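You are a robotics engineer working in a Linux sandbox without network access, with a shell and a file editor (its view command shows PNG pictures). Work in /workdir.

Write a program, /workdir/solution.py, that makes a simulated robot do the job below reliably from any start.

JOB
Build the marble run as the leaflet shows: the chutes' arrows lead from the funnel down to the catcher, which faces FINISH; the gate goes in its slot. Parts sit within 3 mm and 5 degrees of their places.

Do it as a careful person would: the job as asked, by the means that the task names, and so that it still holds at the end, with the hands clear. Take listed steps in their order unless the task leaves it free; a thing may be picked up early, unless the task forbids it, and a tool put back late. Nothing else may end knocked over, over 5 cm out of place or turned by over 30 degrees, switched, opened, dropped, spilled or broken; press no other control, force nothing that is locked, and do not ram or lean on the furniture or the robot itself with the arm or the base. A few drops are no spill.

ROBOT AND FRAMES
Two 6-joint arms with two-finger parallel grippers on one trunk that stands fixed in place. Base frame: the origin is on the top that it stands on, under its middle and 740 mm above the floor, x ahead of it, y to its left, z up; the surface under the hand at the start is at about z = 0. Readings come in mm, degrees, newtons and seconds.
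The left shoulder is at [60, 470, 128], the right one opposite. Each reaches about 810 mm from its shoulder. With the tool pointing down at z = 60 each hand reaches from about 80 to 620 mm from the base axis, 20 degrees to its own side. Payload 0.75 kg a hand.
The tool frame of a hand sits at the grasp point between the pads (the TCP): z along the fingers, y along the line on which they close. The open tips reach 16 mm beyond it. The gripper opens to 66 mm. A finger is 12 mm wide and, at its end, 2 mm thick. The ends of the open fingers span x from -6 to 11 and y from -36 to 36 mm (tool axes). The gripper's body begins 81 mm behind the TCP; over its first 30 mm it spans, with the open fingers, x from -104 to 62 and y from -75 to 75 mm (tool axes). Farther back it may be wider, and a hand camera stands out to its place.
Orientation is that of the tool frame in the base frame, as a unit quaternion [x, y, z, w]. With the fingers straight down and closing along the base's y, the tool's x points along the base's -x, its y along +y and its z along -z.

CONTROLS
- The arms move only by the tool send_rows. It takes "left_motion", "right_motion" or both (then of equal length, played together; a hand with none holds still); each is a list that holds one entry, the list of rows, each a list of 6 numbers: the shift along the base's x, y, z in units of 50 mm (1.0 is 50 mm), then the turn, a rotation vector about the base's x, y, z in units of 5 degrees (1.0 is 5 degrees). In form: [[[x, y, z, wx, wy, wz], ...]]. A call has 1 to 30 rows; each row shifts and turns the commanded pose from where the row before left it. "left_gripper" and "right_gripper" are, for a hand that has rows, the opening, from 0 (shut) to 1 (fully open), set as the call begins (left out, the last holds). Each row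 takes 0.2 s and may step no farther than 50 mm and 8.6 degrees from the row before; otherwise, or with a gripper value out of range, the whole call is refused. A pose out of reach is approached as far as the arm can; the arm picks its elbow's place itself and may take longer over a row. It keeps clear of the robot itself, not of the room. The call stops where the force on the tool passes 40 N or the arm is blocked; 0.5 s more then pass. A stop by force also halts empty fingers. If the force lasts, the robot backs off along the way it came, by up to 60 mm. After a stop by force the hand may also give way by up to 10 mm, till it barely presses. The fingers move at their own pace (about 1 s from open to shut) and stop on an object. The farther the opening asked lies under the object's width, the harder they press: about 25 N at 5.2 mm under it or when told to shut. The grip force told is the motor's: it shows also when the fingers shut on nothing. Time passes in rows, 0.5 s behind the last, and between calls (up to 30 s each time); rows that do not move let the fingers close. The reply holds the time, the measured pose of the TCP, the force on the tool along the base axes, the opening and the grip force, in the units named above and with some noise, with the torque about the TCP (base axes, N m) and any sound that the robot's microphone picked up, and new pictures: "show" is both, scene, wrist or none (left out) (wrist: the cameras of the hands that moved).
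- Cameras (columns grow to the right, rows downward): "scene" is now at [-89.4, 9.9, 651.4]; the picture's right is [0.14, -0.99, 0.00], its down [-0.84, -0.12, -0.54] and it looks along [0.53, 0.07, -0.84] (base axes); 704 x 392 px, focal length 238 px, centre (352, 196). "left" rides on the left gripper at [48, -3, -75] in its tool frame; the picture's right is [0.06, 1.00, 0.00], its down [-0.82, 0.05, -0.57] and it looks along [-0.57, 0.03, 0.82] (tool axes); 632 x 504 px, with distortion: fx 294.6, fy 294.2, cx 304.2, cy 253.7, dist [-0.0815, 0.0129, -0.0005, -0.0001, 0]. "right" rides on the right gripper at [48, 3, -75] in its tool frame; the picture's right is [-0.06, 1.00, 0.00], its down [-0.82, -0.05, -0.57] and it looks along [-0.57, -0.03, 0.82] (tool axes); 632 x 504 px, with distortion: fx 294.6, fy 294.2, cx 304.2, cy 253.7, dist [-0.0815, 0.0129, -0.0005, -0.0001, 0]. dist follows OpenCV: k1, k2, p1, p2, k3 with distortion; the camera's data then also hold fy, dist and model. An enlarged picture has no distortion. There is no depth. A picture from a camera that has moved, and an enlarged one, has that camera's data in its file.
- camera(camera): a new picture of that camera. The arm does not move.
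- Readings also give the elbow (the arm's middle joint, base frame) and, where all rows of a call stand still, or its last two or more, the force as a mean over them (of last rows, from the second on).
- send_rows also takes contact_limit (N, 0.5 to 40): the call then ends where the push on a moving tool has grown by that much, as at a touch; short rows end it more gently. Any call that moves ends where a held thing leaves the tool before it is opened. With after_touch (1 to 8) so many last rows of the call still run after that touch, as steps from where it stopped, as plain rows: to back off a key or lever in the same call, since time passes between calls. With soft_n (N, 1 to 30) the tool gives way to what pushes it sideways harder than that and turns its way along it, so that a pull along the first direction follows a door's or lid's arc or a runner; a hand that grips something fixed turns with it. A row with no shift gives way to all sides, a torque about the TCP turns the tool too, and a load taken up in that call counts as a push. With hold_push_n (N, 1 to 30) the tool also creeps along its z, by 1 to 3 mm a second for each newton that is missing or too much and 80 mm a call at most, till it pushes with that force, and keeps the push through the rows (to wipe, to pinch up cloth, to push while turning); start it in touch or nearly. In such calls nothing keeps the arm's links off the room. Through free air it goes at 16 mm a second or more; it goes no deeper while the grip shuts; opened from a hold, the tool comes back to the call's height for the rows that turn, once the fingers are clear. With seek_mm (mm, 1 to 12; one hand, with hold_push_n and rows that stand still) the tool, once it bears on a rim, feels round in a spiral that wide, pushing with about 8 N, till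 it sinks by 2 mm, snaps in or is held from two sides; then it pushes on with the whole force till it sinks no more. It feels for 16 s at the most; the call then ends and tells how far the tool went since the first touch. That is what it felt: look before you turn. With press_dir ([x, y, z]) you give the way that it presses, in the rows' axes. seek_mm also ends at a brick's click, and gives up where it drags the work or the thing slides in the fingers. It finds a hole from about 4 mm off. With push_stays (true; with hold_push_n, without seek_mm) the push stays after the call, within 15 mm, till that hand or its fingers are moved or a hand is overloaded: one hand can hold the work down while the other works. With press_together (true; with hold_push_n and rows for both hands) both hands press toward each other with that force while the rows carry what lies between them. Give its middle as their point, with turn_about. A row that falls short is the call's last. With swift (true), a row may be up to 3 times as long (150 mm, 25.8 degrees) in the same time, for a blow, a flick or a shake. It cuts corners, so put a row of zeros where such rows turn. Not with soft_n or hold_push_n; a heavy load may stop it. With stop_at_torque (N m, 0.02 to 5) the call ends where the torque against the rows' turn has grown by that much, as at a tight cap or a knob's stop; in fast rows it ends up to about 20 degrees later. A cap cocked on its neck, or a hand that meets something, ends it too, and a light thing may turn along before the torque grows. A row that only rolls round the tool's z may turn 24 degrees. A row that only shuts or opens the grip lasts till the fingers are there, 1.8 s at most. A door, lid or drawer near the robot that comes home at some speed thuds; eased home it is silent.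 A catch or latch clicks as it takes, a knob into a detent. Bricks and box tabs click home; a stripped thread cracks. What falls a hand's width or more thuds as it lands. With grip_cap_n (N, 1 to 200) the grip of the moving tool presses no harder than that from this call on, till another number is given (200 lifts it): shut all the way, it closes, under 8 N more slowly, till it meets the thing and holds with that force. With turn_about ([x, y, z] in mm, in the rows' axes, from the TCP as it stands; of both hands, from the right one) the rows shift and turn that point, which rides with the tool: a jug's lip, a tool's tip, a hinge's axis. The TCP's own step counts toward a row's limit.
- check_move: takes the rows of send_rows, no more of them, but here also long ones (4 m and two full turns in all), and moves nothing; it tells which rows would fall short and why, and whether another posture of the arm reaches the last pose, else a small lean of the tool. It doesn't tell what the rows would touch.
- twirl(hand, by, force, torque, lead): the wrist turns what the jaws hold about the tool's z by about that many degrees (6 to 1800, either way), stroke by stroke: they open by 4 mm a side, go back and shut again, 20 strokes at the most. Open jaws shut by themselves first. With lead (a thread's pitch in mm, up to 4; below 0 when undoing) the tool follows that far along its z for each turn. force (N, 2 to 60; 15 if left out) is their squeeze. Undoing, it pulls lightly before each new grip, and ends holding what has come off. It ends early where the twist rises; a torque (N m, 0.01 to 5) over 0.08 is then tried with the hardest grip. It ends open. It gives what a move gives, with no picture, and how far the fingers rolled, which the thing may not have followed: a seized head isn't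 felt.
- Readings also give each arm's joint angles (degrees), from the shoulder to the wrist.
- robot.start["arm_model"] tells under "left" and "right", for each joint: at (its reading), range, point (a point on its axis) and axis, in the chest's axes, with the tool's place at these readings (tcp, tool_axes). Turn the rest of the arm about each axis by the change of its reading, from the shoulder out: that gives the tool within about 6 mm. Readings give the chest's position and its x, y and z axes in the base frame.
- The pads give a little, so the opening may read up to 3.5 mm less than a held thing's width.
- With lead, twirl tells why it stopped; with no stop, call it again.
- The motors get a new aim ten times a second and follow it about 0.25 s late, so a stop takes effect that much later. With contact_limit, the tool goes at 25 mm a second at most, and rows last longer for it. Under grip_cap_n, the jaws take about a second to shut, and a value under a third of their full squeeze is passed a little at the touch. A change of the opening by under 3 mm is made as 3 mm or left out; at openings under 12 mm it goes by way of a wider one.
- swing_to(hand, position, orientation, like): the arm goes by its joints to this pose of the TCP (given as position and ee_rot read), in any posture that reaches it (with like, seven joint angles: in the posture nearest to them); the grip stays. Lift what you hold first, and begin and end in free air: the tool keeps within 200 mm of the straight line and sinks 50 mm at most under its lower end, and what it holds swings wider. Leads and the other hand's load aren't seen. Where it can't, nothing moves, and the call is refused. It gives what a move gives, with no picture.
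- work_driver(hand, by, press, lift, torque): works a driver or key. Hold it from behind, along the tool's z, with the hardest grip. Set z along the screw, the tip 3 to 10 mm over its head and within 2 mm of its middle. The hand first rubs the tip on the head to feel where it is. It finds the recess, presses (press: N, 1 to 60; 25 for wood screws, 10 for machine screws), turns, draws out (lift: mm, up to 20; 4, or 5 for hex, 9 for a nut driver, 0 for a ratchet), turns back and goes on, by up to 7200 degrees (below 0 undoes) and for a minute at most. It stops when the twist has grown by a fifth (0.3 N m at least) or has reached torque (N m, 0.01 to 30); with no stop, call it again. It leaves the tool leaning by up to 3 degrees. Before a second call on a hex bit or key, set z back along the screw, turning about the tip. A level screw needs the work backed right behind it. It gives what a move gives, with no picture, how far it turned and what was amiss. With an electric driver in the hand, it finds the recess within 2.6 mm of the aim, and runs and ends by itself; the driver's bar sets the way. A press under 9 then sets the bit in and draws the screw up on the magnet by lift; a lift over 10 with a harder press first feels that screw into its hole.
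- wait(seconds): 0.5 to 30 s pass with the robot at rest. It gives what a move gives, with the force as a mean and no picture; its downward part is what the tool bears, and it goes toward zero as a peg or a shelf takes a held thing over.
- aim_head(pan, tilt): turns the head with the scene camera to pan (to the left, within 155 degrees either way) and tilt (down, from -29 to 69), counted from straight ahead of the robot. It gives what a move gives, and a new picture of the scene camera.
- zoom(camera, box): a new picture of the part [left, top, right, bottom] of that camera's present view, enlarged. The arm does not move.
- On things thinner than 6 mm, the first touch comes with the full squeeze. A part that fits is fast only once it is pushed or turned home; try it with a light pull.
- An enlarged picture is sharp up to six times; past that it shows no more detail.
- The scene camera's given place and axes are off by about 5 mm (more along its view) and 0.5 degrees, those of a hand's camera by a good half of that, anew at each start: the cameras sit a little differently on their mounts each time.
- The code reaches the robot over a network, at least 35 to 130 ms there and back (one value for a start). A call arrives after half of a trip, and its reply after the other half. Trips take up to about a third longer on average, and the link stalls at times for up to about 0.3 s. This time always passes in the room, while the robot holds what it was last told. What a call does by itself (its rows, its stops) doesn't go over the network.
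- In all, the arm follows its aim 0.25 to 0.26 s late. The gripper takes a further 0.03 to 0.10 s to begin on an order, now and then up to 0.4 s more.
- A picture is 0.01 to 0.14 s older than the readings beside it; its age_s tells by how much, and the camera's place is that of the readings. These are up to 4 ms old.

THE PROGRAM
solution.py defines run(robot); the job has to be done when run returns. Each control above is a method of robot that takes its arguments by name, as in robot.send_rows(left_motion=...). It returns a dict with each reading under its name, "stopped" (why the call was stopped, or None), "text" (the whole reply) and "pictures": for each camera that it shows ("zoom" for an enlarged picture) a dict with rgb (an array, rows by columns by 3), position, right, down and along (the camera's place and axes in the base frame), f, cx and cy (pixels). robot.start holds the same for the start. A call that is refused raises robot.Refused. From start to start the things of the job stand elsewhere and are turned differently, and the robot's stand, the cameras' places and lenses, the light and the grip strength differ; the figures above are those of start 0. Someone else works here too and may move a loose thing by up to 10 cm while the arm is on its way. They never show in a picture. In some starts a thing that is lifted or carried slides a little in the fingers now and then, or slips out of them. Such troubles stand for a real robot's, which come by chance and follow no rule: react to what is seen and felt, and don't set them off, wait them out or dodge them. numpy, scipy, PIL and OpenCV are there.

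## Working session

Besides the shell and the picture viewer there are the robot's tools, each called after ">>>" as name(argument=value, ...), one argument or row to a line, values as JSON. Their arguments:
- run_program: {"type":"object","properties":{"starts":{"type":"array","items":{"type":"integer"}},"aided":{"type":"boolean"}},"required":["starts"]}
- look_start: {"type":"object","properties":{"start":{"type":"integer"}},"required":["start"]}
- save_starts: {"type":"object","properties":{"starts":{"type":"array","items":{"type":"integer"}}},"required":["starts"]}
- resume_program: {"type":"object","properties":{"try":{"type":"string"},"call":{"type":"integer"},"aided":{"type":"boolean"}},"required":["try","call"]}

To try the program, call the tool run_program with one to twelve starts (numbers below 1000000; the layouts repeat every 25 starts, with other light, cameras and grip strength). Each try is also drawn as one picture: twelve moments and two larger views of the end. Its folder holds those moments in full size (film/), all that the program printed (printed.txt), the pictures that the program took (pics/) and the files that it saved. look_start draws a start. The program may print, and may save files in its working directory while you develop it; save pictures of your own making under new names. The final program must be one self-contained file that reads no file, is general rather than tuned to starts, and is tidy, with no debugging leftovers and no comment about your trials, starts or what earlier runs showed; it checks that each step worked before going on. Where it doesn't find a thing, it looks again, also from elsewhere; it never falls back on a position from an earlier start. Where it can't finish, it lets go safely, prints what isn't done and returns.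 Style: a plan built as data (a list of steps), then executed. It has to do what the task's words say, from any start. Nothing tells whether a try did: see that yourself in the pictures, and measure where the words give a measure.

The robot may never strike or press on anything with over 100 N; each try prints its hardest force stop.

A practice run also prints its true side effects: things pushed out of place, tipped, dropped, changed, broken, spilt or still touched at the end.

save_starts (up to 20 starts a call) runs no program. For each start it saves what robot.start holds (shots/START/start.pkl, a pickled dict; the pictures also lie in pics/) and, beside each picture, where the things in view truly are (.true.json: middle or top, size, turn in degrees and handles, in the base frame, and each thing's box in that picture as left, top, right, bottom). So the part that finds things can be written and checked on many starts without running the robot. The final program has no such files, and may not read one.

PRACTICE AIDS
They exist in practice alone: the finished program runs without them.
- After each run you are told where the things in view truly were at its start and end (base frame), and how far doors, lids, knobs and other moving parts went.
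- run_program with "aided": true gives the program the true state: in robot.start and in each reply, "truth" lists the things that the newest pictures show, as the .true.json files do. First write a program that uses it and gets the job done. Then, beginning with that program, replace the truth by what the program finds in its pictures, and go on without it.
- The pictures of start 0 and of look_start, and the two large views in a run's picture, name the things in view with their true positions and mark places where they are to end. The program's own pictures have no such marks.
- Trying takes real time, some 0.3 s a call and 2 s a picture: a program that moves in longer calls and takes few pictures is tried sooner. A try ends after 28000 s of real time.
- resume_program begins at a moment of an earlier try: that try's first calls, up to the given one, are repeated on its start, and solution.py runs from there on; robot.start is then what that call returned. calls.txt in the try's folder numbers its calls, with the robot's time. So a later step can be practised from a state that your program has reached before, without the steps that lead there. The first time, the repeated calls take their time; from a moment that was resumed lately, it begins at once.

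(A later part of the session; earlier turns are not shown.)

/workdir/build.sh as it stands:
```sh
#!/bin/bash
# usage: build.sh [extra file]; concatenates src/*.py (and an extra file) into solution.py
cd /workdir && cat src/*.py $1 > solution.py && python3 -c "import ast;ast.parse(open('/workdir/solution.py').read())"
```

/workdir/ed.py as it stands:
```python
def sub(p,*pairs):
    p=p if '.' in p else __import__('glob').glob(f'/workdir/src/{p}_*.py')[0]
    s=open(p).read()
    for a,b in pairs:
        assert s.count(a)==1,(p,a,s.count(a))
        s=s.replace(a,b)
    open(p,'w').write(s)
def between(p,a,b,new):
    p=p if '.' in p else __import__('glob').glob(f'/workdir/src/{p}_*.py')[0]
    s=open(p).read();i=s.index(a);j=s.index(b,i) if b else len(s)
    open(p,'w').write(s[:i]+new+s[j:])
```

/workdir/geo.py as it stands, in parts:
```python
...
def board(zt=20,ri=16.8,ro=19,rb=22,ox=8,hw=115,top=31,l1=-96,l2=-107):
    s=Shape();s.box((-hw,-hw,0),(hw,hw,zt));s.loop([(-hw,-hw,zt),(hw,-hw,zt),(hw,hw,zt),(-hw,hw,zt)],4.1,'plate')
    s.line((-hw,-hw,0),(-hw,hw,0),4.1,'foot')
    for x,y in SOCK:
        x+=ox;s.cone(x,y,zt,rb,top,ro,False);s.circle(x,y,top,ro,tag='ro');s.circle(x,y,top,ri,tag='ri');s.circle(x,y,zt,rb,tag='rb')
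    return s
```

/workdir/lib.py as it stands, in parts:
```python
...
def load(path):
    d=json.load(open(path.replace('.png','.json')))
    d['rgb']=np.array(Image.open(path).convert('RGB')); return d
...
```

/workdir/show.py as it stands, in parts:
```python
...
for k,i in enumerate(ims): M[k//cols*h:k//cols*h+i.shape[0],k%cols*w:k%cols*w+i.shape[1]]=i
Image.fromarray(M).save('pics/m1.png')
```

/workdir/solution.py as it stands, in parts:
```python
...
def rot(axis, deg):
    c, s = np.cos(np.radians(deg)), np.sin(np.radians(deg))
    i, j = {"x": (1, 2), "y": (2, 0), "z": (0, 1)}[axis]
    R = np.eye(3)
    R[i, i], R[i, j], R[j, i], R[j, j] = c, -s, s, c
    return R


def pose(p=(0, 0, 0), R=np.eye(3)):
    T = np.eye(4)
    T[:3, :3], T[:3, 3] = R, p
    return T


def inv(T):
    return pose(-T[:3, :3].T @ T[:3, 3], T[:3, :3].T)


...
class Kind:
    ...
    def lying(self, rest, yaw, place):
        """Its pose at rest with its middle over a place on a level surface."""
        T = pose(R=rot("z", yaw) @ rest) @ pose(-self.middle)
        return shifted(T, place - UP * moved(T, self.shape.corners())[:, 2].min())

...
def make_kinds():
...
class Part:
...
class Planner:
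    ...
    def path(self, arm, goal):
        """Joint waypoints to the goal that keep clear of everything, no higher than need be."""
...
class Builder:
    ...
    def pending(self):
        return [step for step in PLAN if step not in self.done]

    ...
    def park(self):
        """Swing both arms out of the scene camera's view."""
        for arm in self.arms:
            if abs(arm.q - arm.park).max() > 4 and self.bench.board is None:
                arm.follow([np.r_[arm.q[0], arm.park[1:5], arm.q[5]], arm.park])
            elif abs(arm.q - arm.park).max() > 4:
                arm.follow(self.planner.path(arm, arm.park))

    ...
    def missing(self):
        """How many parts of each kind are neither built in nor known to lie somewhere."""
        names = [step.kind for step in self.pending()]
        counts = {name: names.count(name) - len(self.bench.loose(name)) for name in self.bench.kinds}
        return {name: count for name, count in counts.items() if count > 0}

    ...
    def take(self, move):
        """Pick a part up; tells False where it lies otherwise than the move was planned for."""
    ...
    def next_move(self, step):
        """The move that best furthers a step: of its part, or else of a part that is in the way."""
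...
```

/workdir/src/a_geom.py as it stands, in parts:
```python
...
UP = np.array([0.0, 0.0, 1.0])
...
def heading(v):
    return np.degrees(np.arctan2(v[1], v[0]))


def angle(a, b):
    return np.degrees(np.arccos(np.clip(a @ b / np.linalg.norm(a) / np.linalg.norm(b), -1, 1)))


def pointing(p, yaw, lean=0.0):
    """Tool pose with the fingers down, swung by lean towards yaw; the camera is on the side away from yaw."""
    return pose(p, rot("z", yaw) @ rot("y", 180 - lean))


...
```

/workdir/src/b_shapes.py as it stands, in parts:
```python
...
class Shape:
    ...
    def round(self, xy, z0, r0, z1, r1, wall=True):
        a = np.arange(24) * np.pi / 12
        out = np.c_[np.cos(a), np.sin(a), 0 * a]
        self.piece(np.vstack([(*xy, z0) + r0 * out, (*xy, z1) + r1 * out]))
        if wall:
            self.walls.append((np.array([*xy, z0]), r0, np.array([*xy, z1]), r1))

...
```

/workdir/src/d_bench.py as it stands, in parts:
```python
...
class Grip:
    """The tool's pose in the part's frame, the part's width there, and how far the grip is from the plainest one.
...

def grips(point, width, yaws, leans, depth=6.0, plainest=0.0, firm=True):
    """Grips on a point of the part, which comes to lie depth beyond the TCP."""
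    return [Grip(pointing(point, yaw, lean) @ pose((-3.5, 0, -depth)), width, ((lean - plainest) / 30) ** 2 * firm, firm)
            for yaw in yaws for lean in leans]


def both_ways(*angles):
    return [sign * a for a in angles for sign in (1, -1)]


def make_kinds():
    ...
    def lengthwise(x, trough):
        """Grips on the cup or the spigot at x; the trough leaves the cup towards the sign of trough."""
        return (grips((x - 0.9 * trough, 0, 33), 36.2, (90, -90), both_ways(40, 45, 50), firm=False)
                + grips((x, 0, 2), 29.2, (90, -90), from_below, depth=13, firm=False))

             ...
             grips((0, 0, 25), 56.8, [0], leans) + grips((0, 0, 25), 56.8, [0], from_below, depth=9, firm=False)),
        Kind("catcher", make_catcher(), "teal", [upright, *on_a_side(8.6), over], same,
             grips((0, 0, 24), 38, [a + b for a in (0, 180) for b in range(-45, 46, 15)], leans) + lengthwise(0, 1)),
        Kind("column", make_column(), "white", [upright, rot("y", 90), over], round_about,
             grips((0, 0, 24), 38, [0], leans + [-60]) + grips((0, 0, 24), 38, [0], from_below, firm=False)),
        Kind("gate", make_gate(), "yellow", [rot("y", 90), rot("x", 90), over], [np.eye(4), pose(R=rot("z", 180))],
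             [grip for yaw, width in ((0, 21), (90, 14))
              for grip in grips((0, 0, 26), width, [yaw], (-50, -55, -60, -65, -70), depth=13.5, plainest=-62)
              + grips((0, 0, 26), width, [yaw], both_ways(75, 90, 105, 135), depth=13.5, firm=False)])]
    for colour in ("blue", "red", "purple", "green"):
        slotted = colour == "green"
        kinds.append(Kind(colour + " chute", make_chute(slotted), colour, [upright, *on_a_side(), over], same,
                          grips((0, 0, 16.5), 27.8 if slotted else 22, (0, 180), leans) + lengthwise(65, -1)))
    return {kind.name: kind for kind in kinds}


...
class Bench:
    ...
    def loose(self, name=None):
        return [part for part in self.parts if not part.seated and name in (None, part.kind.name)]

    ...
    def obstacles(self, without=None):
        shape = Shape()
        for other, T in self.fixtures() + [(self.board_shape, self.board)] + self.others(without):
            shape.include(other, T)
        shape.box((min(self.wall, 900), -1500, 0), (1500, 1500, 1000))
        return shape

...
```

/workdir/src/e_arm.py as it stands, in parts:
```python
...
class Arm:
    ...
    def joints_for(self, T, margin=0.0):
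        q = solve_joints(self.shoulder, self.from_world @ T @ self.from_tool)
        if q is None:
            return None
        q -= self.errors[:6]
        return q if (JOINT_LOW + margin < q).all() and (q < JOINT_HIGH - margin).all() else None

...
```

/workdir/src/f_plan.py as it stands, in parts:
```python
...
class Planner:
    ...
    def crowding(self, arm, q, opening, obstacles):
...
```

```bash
    play: float = 0.8
    slack: float = 1.7
'''),('rise=SLOT_FLOOR, entry=13.0)','rise=SLOT_FLOOR, entry=12.0, play=0.5, slack=3.0)'))
sub('b',('32.0, 14.0','32.0, 15.0'))
sub('d',('''        if fit.match > best.match + 0.02:''','''        if best.T is None or fit.match > best.match + 0.02:'''))
E
cat > devlog.py <<'E'


# ======== development logging (not part of the final program)
import pickle as _pk, time as _time, traceback as _tb
np.set_printoptions(precision=1, suppress=True, linewidth=250)
_D = dict(fits=[], looks=[], scenes=[], states=[]); _S = dict(n=0, t=_time.time(), clock=0, pic=0, npic=0, mov=0)
_F = open('log.txt', 'w')
def _p(*a): print(f"[{_S['n']:3d} {_S['clock']:4.0f}s]", *a, file=_F, flush=True)
class _Robot:
    def __init__(s, r): s._r = r; s.start = r.start; s.Refused = r.Refused
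    def __getattr__(s, k):
        f = getattr(s._r, k)
        def g(**kw):
            t = _time.time(); r = f(**kw); _S['n'] += 1; _S['clock'] = r.get('clock', _S['clock']); _S['last'] = r
            _S['pic' if r['pictures'] else 'mov'] += _time.time() - t; _S['npic'] += bool(r['pictures'])
            if k == 'send_rows' and r['pictures']: _D['looks'].append(_S['n'])
            if r.get('stopped') or any('out of reach' in x for x in r): _p('  STOP', r.get('stopped'), [(x, r[x]) for x in r if 'out of reach' in x])
            snd = [l for l in r['text'].split('\n') if 'sound' in l or 'hear' in l or 'microph' in l]
            if snd: _p('  SOUND', snd)
            return r
        return g
def _wrap(cls, name, after=None, before=None):
    f = getattr(cls, name)
    def g(s, *a, **k):
        if before: before(s, *a, **k)
        t = _time.process_time(); r = f(s, *a, **k)
        if after: after(s, r, _time.process_time() - t, *a, **k)
        return r
    setattr(cls, name, g)
_locate = locate
def locate(view, shape, guess, spread, blockers=(), colour=None):
    fit = _locate(view, shape, guess, spread, blockers, colour)
    if view.dist.any():
        P, D = outline(view, shape, fit.T, blockers)
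        _D['fits'].append(dict(n=_S['n'], colour=colour, match=fit.match, count=fit.count, guess=guess, T=fit.T, cam=view.T, uv=(view.pixels(moved(fit.T, P)) - view.centre).astype(np.float32)))
        _p('      fit', colour, f'{fit.match:.2f}', fit.count, untwist(inv(guess) @ fit.T))
    return fit
_sight = sight
def sight(view, kind, guesses, blockers=()):
    fit = _sight(view, kind, guesses, blockers); _S['sight'] = fit
    _p('    LOW sight' if fit.match < 0.7 else '      fit sight', kind.name, f'{fit.match:.2f} n {fit.count}', '' if view.dist.any() else 'scene')
    return fit
def _parts(ps): return ' '.join(f"{p.kind.name.split()[0]}({p.middle[0]:.0f},{p.middle[1]:.0f},{p.middle[2]:.0f}{'' if p.T[2,2]>.95 else ' t%.0f'%angle(p.T[:3,2],UP)})" for p in ps)
def _surv(s, r, t):
    b = s.bench; _p('survey', f'{t:.0f}s', 'board', untwist(b.board)[[0, 1, 5]], 'leaflet', None if b.leaflet is None else untwist(b.leaflet)[[0, 1, 5]], 'wall', round(b.wall), 'done', len(s.done), 'missing', s.missing(), '|', _parts(b.loose()))
    _D['scenes'].append((_S['n'], b.view.T, b.board, b.leaflet, b.top, b.wall, [(p.kind.name, p.T, p.seated) for p in b.parts]))
_wrap(Builder, 'survey', _surv)
_wrap(Bench, 'find', lambda s, r, t, view, kind, *a: view.dist.any() and _p('  hand search', kind.name, f'{t:.0f}s', _parts(r)))
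_wrap(Builder, 'calibrate', lambda s, r, t, arm: _p('calibrated', arm.side, len(arm.sights), arm.errors, 'lens', untwist(inv(arm.mount) @ arm.lens)[:3]))
def _mv(s, m, t, step):
    lean = lambda st: angle(-(st.T @ m.grip.T)[:3, 2], UP)
    _p('MOVE', _parts([m.part]), '->', f'{step.sockets}{step.storey}' if m.final else f'STAGE {untwist(m.put.T)[[0,1]]} t{angle(m.put.T[:3,2],UP):.0f}', m.arm.side, f'cost {m.cost:.1f} ({m.take.cost:.1f},{m.put.cost:.1f}) lean {lean(m.take):.0f},{lean(m.put):.0f} plan {t:.0f}s')
    _D['states'].append(dict(n=_S['n'], done=[PLAN.index(x) for x in s.done], parts=[(p.kind.name, p.T, p.seated) for p in s.bench.parts], board=s.bench.board, base=s.bench.base,
        arms=[{k: copy.deepcopy(v) for k, v in a.__dict__.items() if k not in ('robot', 'picture', 'held', 'grip')} for a in s.arms]))
_wrap(Builder, 'next_move', _mv)
def _hd(arm): return untwist(arm.hold @ arm.grip.T)
_wrap(Builder, 'take', lambda s, r, t, m: _p('   taken gap', m.arm.gap, 'hold', _hd(m.arm)) if r else _p('  REPLAN'))
def _sh(s, r, t, arm, view):
    d = untwist(inv(_S['hold']) @ arm.hold)
    if np.linalg.norm(d[:3]) > 3 or np.linalg.norm(d[3:]) > 5: _p('  SLID', d, 'gap', arm.gap)
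_wrap(Builder, 'sight_held', _sh, lambda s, arm, view: _S.update(hold=arm.hold))
_wrap(Builder, 'sight_place', lambda s, r, t, *a: _S.update(place=r))
def _off(T): return untwist(inv(_S['place']) @ T)
_wrap(Builder, 'line_up', lambda s, r, t, m, step, aside: _p('   lined up', _off(m.arm.tool @ m.arm.hold), 'hold', _hd(m.arm), 'place-belief', difference(_S['place'], m.put.T)[:3]))
_wrap(Arm, 'reach', lambda arm, r, t, *poses, **k: k.get('free') is False and _p('   pressed', difference(arm.tool, poses[-1])[:3], 'F', arm.force))
_wrap(Builder, 'press_home', lambda s, r, t, m, *a: _p('   home' if r else '  NOT HOME', _off(m.arm.tool @ m.arm.hold)))
_wrap(Builder, 'seat', lambda s, r, t, m, step: _p('   seated' if step in s.done else '  NOT SEATED', _off(_S['sight'].T), f"{_S['sight'].match:.2f}"))
def _tr(s, *a): Exception.__init__(s, *a); _p('  TROUBLE', *a)
Trouble.__init__ = _tr
_run = run
def run(robot):
    try: _run(_Robot(robot))
    except Exception: _tb.print_exc(file=_F); print(_tb.format_exc()[-300:])
    _p('end; real', round(_time.time() - _S['t']), 'cpu', round(_time.process_time()), 'picture calls', _S['npic'], round(_S['pic']), 'other calls', round(_S['mov']))
    _pk.dump(_D, open('log.pkl', 'wb'))
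E
./build.sh devlog.py; cat tab.py | head -30; python3 -c "
import json;d=json.load(open('/workdir/shots/7/pics/000_scene.true.json'));print(str(d)[:900])"
```

```text
import json,glob,pickle
import numpy as np
for s in range(25):
    t=json.load(open(f'shots/{s}/pics/000_scene.true.json'))['things']
    d=pickle.load(open(f'shots/{s}/start.pkl','rb'))
    print('==',s,'L',d['left_position'],'R',d['right_position'],'head',d['head pan, tilt'],'cam',d['scene']['position'] if 'scene' in d else d['pictures']['scene']['position'], d['pictures']['scene']['f'], 'sh', d['arm_model']['left']['point'][1],d['chest position'])
    print('   '+' | '.join(f"{x['name'].split()[-1]} {int(x['centre'][0])},{int(x['centre'][1])},{int(x['centre'][2])} y{int(x['yaw'])}"+(f" t{x['tilt']}" if x['tilt'] else '') for x in t))
{'time_s': 0.0, 'things': [{'name': 'tower column', 'centre': [188.0, -333.0, 20.0], 'size': [38.0, 38.0, 40.0], 'yaw': 131.0, 'tilt': 0, 'foot_top_z': [0.0, 40.0], 'box': [405, 157, 423, 178]}, {'name': 'tower column', 'centre': [124.0, -583.0, 20.0], 'size': [38.0, 38.0, 40.0], 'yaw': -169.0, 'tilt': 0, 'foot_top_z': [0.0, 40.0], 'box': [505, 137, 523, 150]}, {'name': 'tower column', 'centre': [344.0, -523.0, 20.0], 'size': [38.0, 38.0, 40.0], 'yaw': -14.0, 'tilt': 0, 'foot_top_z': [0.0, 40.0], 'box': [435, 86, 452, 106]}, {'name': 'tower column', 'centre': [543.0, 107.0, 20.0], 'size': [38.0, 38.0, 40.0], 'yaw': -78.0, 'tilt': 0, 'foot_top_z': [0.0, 40.0], 'box': [179, 118, 200, 139]}, {'name': 'tower column', 'centre': [429.0, 228.0, 20.0], 'size': [38.0, 38.0, 40.0], 'yaw': -168.0, 'tilt': 0, 'foot_top_z': [0.0, 40.0], 'box': [136, 171, 161, 192]}, {'name': 'marble chute', 'centre':
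```

```bash
cd /workdir; cat > t18.py <<'E'
import sys,time
from lib import *
class R:
    def __init__(s,n): s.start=pickle.load(open(f'shots/{n}/start.pkl','rb'))
def setup(n):
    B=Builder(R(n));b=B.bench;things={}
    for c in ('scene','left','right'):
        for x in json.load(open(f'shots/{n}/pics/000_{c}.true.json'))['things']: things[x['name'],tuple(x['centre'])]=x
    ch=[]
    for (name,c),x in things.items():
        k={'tower column':'column','marble catcher':'catcher','start funnel':'funnel','start gate':'gate'}.get(name)
        if k:
            kind=b.kinds[k];b.parts.append(Part(kind,kind.lying(kind.rests[0],x['yaw']+(90 if k=='gate' and 0 else 0),np.array([c[0],c[1],0.]))))
        if name=='marble chute': ch.append(x)
        if name=='marble run board': b.board=pose((c[0],c[1],0))
        if name=='marble run leaflet': b.leaflet=pose((c[0]-90,c[1],0),rot('z',x['yaw']+90))
    ch.sort(key=lambda x:-x['centre'][1]);L=sorted(ch[:2],key=lambda x:x['centre'][0]);Rr=sorted(ch[2:],key=lambda x:x['centre'][0])
    for x,col in zip(L+Rr,('blue','purple','red','green')):
        kind=b.kinds[col+' chute'];b.parts.append(Part(kind,kind.lying(kind.rests[0],x['yaw'],np.array([*x['centre'][:2],0.]))))
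    b.wall=b.leaflet[0,3]+200 if b.leaflet is not None else 800
    b.top=ConvexHull([[-150,-750],[b.wall,-750],[b.wall,900],[-150,900]]).equations
    for a in B.arms: a.q=a.park.astype(float)
    return B
def simulate(B,verbose=True):
    out=[];b=B.bench
    for it in range(30):
        if not B.pending(): break
        step=B.pending()[0];t=time.time()
        try:
            m=B.next_move(step);arm=m.arm;arm.gap=m.grip.opening
            for o in B.arms:
                if o is not arm: o.q=o.park.astype(float)
            B.planner.path(arm,m.take.hover);arm.q=m.take.hover;arm.held,arm.hold,arm.gap=m.part,inv(m.grip.T),m.grip.width
            B.planner.path(arm,m.put.hover);arm.q=m.put.hover;arm.held=None
        except Trouble as e: out.append(f'!!{step.kind}:{e}');break
        m.part.T=m.put.T
        if m.final: m.part.seated=True;B.done[step]=m.part
        out.append(f"{m.part.kind.name[:3]}{arm.side[0].upper()}{'' if m.final else '*'}{m.cost:.0f}"+(f'({time.time()-t:.0f}s)' if time.time()-t>6 else ''))
    return ' '.join(out)
if __name__=='__main__':
    print({k:len(v.grips) for k,v in make_kinds().items()})
    for n in map(int,sys.argv[1:]):
        B=setup(n);print(n,B.missing(),simulate(B),flush=True)
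E
python3 -m pyflakes solution.py 2>&1 | head; time python3 t18.py 0 3 4 7 13 14 18 20
```

```text
python3.13: No module named pyflakes
{'funnel': 17, 'catcher': 116, 'column': 18, 'gate': 26, 'blue chute': 16, 'red chute': 16, 'purple chute': 16, 'green chute': 20}
0 {} catL1 colR1 colR2 bluL0 colR2 redR1 colL2 purL0 colL2 greR*7 greL0 gatR*9 gatL1 funL1
3 {} catL1 colR1 colL1 bluL0 colR2 redR0 colL2 purL0 colR2 greR0 gatR2 funL2
4 {} catL1 colR1 colR1 bluL1 colR2 redR10 colL2 purL1 colR2 greR1 !!gate:there is no gate within reachTraceback (most recent call last):
  File "/workdir/t18.py", line 43, in <module>
    B=setup(n);print(n,B.missing(),simulate(B),flush=True)
                                   ~~~~~~~~^^^
  File "/workdir/t18.py", line 30, in simulate
    m=B.next_move(step);arm=m.arm;arm.gap=m.grip.opening
  File "<string>", line 312, in next_move
ValueError: matmul: Input operand 0 does not have enough dimensions (has 0, gufunc core with signature (n?,k),(k,m?)->(n?,m?) requires 1)

real	0m28.094s
user	0m28.115s
sys	0m0.080s
```

```bash
cd /workdir; python3 tab.py | grep -A1 -E "^== (4|7|13) " | cut -c1-900; python3 - <<'E'
from t18 import *
B=setup(4);b=B.bench;print(b.wall,b.leaflet[:3,3])
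g=b.loose('gate')[0];print(g.T)
ob=b.obstacles(without=g)
for gr in g.kind.grips:
  for tw in g.kind.twins:
    T=g.T@tw@gr.T
    if T[2,2]<-.3 and abs(T[2,1])<.3:
        q=B.arms[1].joints_for(T,3);print(gr.firm,gr.width,round(angle(-T[:3,2],UP)),round(heading(T[:3,2])),q,q is not None and B.planner.crowding(B.arms[1],q,gr.opening,ob))
import json
print([x for x in json.load(open('shots/4/pics/000_scene.true.json'))['things'] if 'gate' in x['name']])
E
```

```text
== 4 L [290.1, 13.2, 215.3] R [283.9, -212.2, 314.7] head [-0.6, 50.0] cam [-80.7  -0.8 661.5] 240.4 sh [60.0, 470.0, 0.0] [0.1, -0.3, 127.9]
   column 419,-474,20 y-111 | column 277,-245,20 y168 | column 206,-332,20 y6 | column 242,394,20 y-43 | column 144,-11,20 y75 | chute 349,166,20 y-90 | chute 196,-477,20 y94 | chute 533,278,20 y53 | chute 401,-331,20 y76 | catcher 198,211,20 y-11 | funnel 405,370,16 y-77 | gate 638,-347,7 y91 t90 | board 335,-70,16 y-90 | leaflet 573,-64,133 y-91 | rest 355,-495,8 y-90
--
== 7 L [395.6, 469.7, 204.1] R [395.7, -470.6, 204.2] head [-27.3, 62.3] cam [-101.7  -30.1  645.9] 311.9 sh [60.0, 470.0, 0.0] [-0.0, -0.0, 127.9]
   column 188,-333,20 y131 | column 124,-583,20 y-169 | column 344,-523,20 y-14 | column 543,107,20 y-78 | column 429,228,20 y-168 | chute 179,189,20 y-122 | chute 377,-377,20 y161 | chute 356,119,20 y-153 | chute 487,-541,20 y70 | catcher 106,-41,20 y-42 | funnel 437,5,16 y31 | gate 247,-422,7 y-27 t90 | handle 385,425,13 y-90 | pointer 415,493,5 y-90 | spacer 335,500,6 y-90 | nut 305,435,7 y-90
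--
== 13 L [325.6, 140.2, 216.7] R [395.9, -470.7, 211.7] head [-4.0, 66.5] cam [-99.9  -4.2 641.2] 249.6 sh [60.0, 470.0, 0.0] [0.1, 0.1, 128.1]
   column 87,-183,20 y-88 | column -41,-388,20 y157 | column 88,-258,20 y-126 | column 371,233,20 y-140 | column -89,160,20 y108 | chute 118,220,20 y-113 | chute 187,-296,20 y94 | chute 280,205,20 y-88 | chute 340,-377,20 y-31 | catcher 136,349,20 y-174 | funnel 310,444,16 y-31 | gate 261,-225,7 y-15 t90 | leaflet 454,-74,133 y-82 | rest 205,-445,8 y-90 | board 185,-20,16 y-90
683.0 [483. -64.   0.]
[[  -0.     -1.     -0.02  638.29]
 [   0.     -0.02    1.   -363.35]
 [  -1.      0.      0.      6.7 ]
 [   0.      0.      0.      1.  ]]
True 21 40 -89 None False
True 21 35 -89 None False
True 21 30 -89 None False
True 21 25 -89 None False
True 21 20 -89 None False
False 21 15 -89 None False
False 21 15 -89 None False
False 21 0 91 [ 13.29  62.38  26.39  -0.    91.22 -77.71] inf
False 21 0 -44 [ 12.63  61.4   28.33   0.    90.26 101.63] inf
False 21 15 91 [  7.98  57.52  37.17  14.98  83.66 -84.47] inf
False 21 15 91 [ 7.32 57.26 38.03 15.01 83.26 94.73] inf
False 21 45 91 [  -1.53   59.32   44.02   45.46   82.37 -101.26] inf
False 21 45 91 [-2.02 59.81 44.03 45.43 82.36 78.05] inf
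[{'name': 'start gate', 'centre': [638.0, -347.0, 7.0], 'size': [14.0, 21.0, 33.0], 'yaw': 91.0, 'tilt': 90, 'foot_top_z': [0.0, 14.0]}, {'name': 'gate rest', 'centre': [355.0, -495.0, 8.0], 'size': [44.0, 44.0, 15.0], 'yaw': -90.0, 'tilt': 0, 'foot_top_z': [0.0, 15.0], 'box': [492, 218, 511, 230]}]
```

```bash
cd /workdir; python3 - <<'E'
from ed import *
sub('d',('''def grips(point, width, yaws, leans, depth=6.0, plainest=0.0, firm=True):
    """Grips on a point of the part, which comes to lie depth beyond the TCP."""
    return [Grip(pointing(point, yaw, lean) @ pose((-3.5, 0, -depth)), width, ((lean - plainest) / 30) ** 2 * firm, firm)
            for yaw in yaws for lean in leans]''','''def grips(point, width, yaws, leans, depth=6.0, plainest=0.0, firm=True, roll=0.0):
    """Grips on a point of the part, which comes to lie depth beyond the TCP; a roll of 90 closes along its z."""
    return [Grip(pose(point, rot("x", roll)) @ pointing((0, 0, 0), yaw, lean) @ pose((-3.5, 0, -depth)), width,
                 ((lean - plainest) / 30) ** 2 * firm, firm) for yaw in yaws for lean in leans]'''),
('''both_ways(75, 90, 105, 135), depth=13.5, firm=False)])]''','''both_ways(75, 90, 105, 135), depth=13.5, firm=False)]
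             + grips((0, 0, 16.5), 33, (0, 180), range(0, 180, 15), depth=12.5, firm=False, roll=90))]'''),
('both_ways(40, 45, 50), firm=False)','[0, *both_ways(20, 40, 45, 50)], firm=False)'))
sub('t18.py',("    ch.sort(","    if b.board is None: b.board=pose((285,-70,0))\n    if b.leaflet is None: b.leaflet=pose((b.board[0,3]+190,-70,0))\n    ch.sort("))
from PIL import Image
a=Image.open('shots/4/pics/000_scene.png');b=Image.open('shots/13/pics/000_scene.png')
M=Image.new('RGB',(1408,392));M.paste(a,(0,0));M.paste(b,(704,0));M.save('pics/m1.png')
E
./build.sh devlog.py; time python3 t18.py $(seq 0 24) 2>&1 | tail -30
```

```text
{'funnel': 17, 'catcher': 116, 'column': 18, 'gate': 50, 'blue chute': 18, 'red chute': 18, 'purple chute': 18, 'green chute': 22}
0 {} catL1 colR1 colR2 bluL0 colR2 redR1 colL2 purL0 colL2 greR*7 greL0 gatR*9 gatL1 funL1
1 {} catR1 colR1 colR1 bluL3 colR2 redR0 colR2 purR0 colR2 greR0 gatR*9 gatR1 funR2
2 {} catL1 colR1 colL1 bluL0 colR2 redR0 colL2 purL0 colR3 greR*7 greL0 gatR*9 gatL1 funL1
3 {} catL1 colR1 colL1 bluL0 colR2 redR0 colL2 purL0 colR2 greR0 gatR2 funL2
4 {} catL1 colR1 colR1 bluL1 colR2 redR*8 redR0 colL2 purL1 colR2 greR1 !!gate:there is no gate within reach
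5 {} catL1 colR1 colR1 bluL1 colR2 redR0 colL2 purL*7 purR0 colL4 greR2 gatR2 funL3
6 {} catL1 colR1 colR2 bluL0 colR2 redR0 colL2 purL0 colR3 greR*7 greL0 gatR*9 gatL1 funL1
7 {} catL1 colR1 colR1 bluL0 colR2 redR0 colL2 purL1 !!column:there is no column within reach
8 {} catL1 colR1 colR2 bluL0 colR2 redR0 colL2 purL0 colL2 greR*7 greL0 gatR*9 gatL1 funL1
9 {} catL1 colR1 colR1 bluL0 colR2 redR1 colL2 purL0 colL2 greR*7 greL0 gatR*9 gatL1 funL1
10 {} catL1 colR1 colL1 bluL1 colR2 redR1 colL2 purL0 colR3 greR*7 greL0 gatR*9 gatL1 funL1
11 {} catL1 colR1 colR1 bluL1 colR2 redR0 colR2 purL1 colR2 greR1 gatR3 funL3
12 {} catL1 colR1 colR1 bluL1 colR2 redR0 colL2 purL1 colR4 greR1 gatR2 funL3
13 {} catL1 colR1 colR4 bluL0 colR2 redR0 colL2 purL0 colL2 greR0 gatR2 funL1
14 {} catL1 colR1 colR2 bluL0 colR2 redR1 colL2 purL1 colL2 greR*7 greL0 gatR*9 gatL2 funL0
15 {} catL1 colR1 colR1 bluL1 colR2 redR*7 redR0 colL2 purL1 colR3 greR1 gatR2 funL2
16 {} catL1 colR1 colR1 bluL0 colR2 redR0 colL2 purL1 colL3 greR0 gatR*9 gatL1 funL2
17 {} catL1 colR1 colL1 bluL0 colR2 redR0 colL2 purL0 colR2 greR*8 greL0 gatR*9 gatL1 funL2
18 {} catL1 colR1 colL2 bluL0 colR2 redR0 colL2 purL0 colL2 greR*7 greL0 gatR*9 gatL1 funL1
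19 {} catL1 colR1 colR2 bluL1 colR2 redR0 colL2 purL0 colL2 greR*7 greL0 gatR*9 gatL1 funL1
20 {} catL1 colR1 colR1 bluL0 colR2 redR1 colL2 purL0 colL2 greR*8 greL0 gatR*9 gatL1 funL1
21 {} catL1 colR1 colR1 bluL1 colR2 redR0 colL2 purL*7 purR0 colR2 greR2 gatR*9 gatL1 funL3
22 {} catL1 colR1 colR3 bluL1 colR2 redR0 colR2 purL2 colR2 greR0 gatR*8 gatL1 funR2
23 {} catL1 colR1 colR2 bluL0 colR2 redR0 colL2 purL0 colL2 greR*7 greL0 gatR*9 gatL1 funL1
24 {} catL1 colR1 colR2 bluL0 colR2 redR0 colL2 purL0 colL2 greR*7 greL0 gatR*9 gatL1 funL1
real	3m52.108s
user	3m52.079s
sys	0m0.080s
```

View /workdir/pics/m1.png

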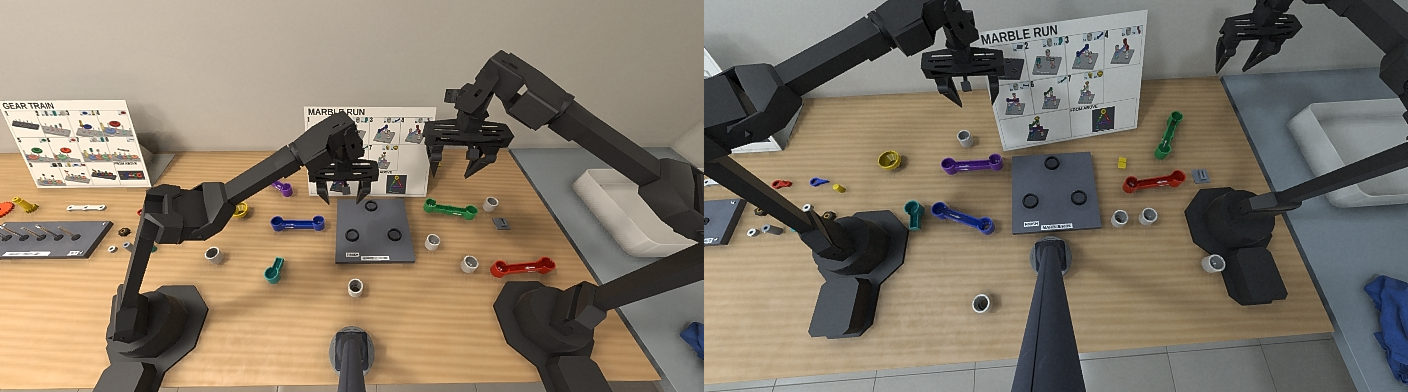

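>>> run_program(
  starts=[50,51],
)

```text
start 50: the program ran to its end; ended at 764 s after 320 calls; force stops 0; side effects: none; picture: runs/014_start50/film.png
truly, at the start (base frame, mm): tower column middle [65.0, -96.0, 20.0], turned -37.0 degrees; tower column middle [355.0, -367.0, 20.0], turned -68.0 degrees; tower column middle [453.0, -132.0, 20.0], turned 96.0 degrees; tower column middle [249.0, 216.0, 20.0], turned 168.0 degrees; tower column middle [54.0, 186.0, 20.0], turned -160.0 degrees; marble chute middle [509.0, 296.0, 20.0], turned -178.0 degrees; marble chute middle [370.0, -233.0, 20.0], turned -101.0 degrees; marble chute middle [589.0, 427.0, 20.0], turned 83.0 degrees; marble chute middle [533.0, -359.0, 20.0], turned -102.0 degrees; marble catcher middle [273.0, 313.0, 20.0], turned 65.0 degrees; start funnel middle [216.0, 481.0, 16.0], turned -163.0 degrees; start gate middle [471.0, -371.0, 7.0], turned 110.0 degrees; marble run board middle [335.0, 30.0, 16.0], turned -90.0 degrees; marble run leaflet middle [592.0, -5.0, 133.0], turned -89.0 degrees; gate rest middle [451.0, -339.0, 8.0], turned -120.0 degrees
truly, at the end (base frame, mm): tower column middle [418.0, 29.0, 139.0], turned 68.0 degrees; tower column middle [305.0, -35.0, 43.0], turned -53.0 degrees; tower column middle [305.0, -35.0, 75.0], turned 97.0 degrees; tower column middle [418.0, 30.0, 43.0], turned 167.0 degrees; tower column middle [305.0, 95.0, 107.0], turned -115.0 degrees; marble chute middle [362.0, 62.0, 75.0], turned 150.0 degrees; marble chute middle [361.0, -3.0, 107.0], turned 30.0 degrees; marble chute middle [305.0, 30.0, 139.0], turned -90.0 degrees; marble chute middle [362.0, 62.0, 171.0], turned 150.0 degrees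; marble catcher middle [288.0, 95.0, 43.0], turned -180.0 degrees; start funnel middle [418.0, 29.0, 199.0], turned -88.0 degrees; start gate middle [361.0, 62.0, 181.0], turned 150.0 degrees; medium spacer middle [275.0, 700.0, 12.0], turned -90.0 degrees; long spacer middle [275.0, 760.0, 17.0], turned -90.0 degrees; thumb nut middle [305.0, 635.0, 7.0], turned -90.0 degrees; short spacer middle [335.0, 700.0, 6.0], turned -90.0 degrees
Trouble: the green chute sits askew in the fingers
Trouble: the gate has not stayed in its place
The marble run is built.

start 51: the program ran to its end; ended at 814 s after 367 calls; force stops 0; side effects: none; picture: runs/014_start51/film.png
truly, at the start (base frame, mm): tower column middle [166.0, -375.0, 20.0], turned 64.0 degrees; tower column middle [476.0, -562.0, 20.0], turned -34.0 degrees; tower column middle [401.0, -542.0, 20.0], turned 163.0 degrees; tower column middle [441.0, -84.0, 20.0], turned -44.0 degrees; tower column middle [105.0, -201.0, 20.0], turned -97.0 degrees; marble chute middle [358.0, 174.0, 20.0], turned 81.0 degrees; marble chute middle [308.0, -432.0, 20.0], turned 81.0 degrees; marble chute middle [378.0, 12.0, 20.0], turned 6.0 degrees; marble chute middle [386.0, -393.0, 20.0], turned 82.0 degrees; marble catcher middle [168.0, 15.0, 20.0], turned 95.0 degrees; start funnel middle [256.0, 188.0, 16.0], turned -159.0 degrees; start gate middle [231.0, -437.0, 7.0], turned -143.0 degrees; crank handle middle [335.0, 425.0, 13.0], turned -90.0 degrees; output pointer middle [365.0, 493.0, 5.0], turned -90.0 degrees; short spacer middle [285.0, 500.0, 6.0], turned -90.0 degrees; hand crank middle [365.0, 598.0, 11.0], turned -90.0 degrees
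truly, at the end (base frame, mm): tower column middle [255.0, -234.0, 43.0], turned 81.0 degrees; tower column middle [368.0, -170.0, 43.0], turned 24.0 degrees; tower column middle [256.0, -235.0, 75.0], turned -116.0 degrees; tower column middle [256.0, -105.0, 107.0], turned -41.0 degrees; tower column middle [368.0, -169.0, 139.0], turned -142.0 degrees; marble chute middle [312.0, -137.0, 75.0], turned 150.0 degrees; marble chute middle [312.0, -202.0, 107.0], turned 30.0 degrees; marble chute middle [256.0, -170.0, 139.0], turned -90.0 degrees; marble chute middle [312.0, -137.0, 171.0], turned 150.0 degrees; marble catcher middle [238.0, -104.0, 43.0], turned 176.0 degrees; start funnel middle [369.0, -168.0, 199.0], turned 172.0 degrees; start gate middle [312.0, -136.0, 181.0], turned -29.0 degrees; short spacer middle [225.0, 620.0, 6.0], turned -90.0 degrees; long spacer middle [225.0, 560.0, 17.0], turned -90.0 degrees; thumb nut middle [285.0, 620.0, 7.0], turned -90.0 degrees; medium spacer middle [285.0, 560.0, 12.0], turned -90.0 degrees
Trouble: the column has slid too far in the fingers
Trouble: the gate sits askew in the fingers
Trouble: the gate is not where it was
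Trouble: the gate is not where it was
The marble run is built.
```

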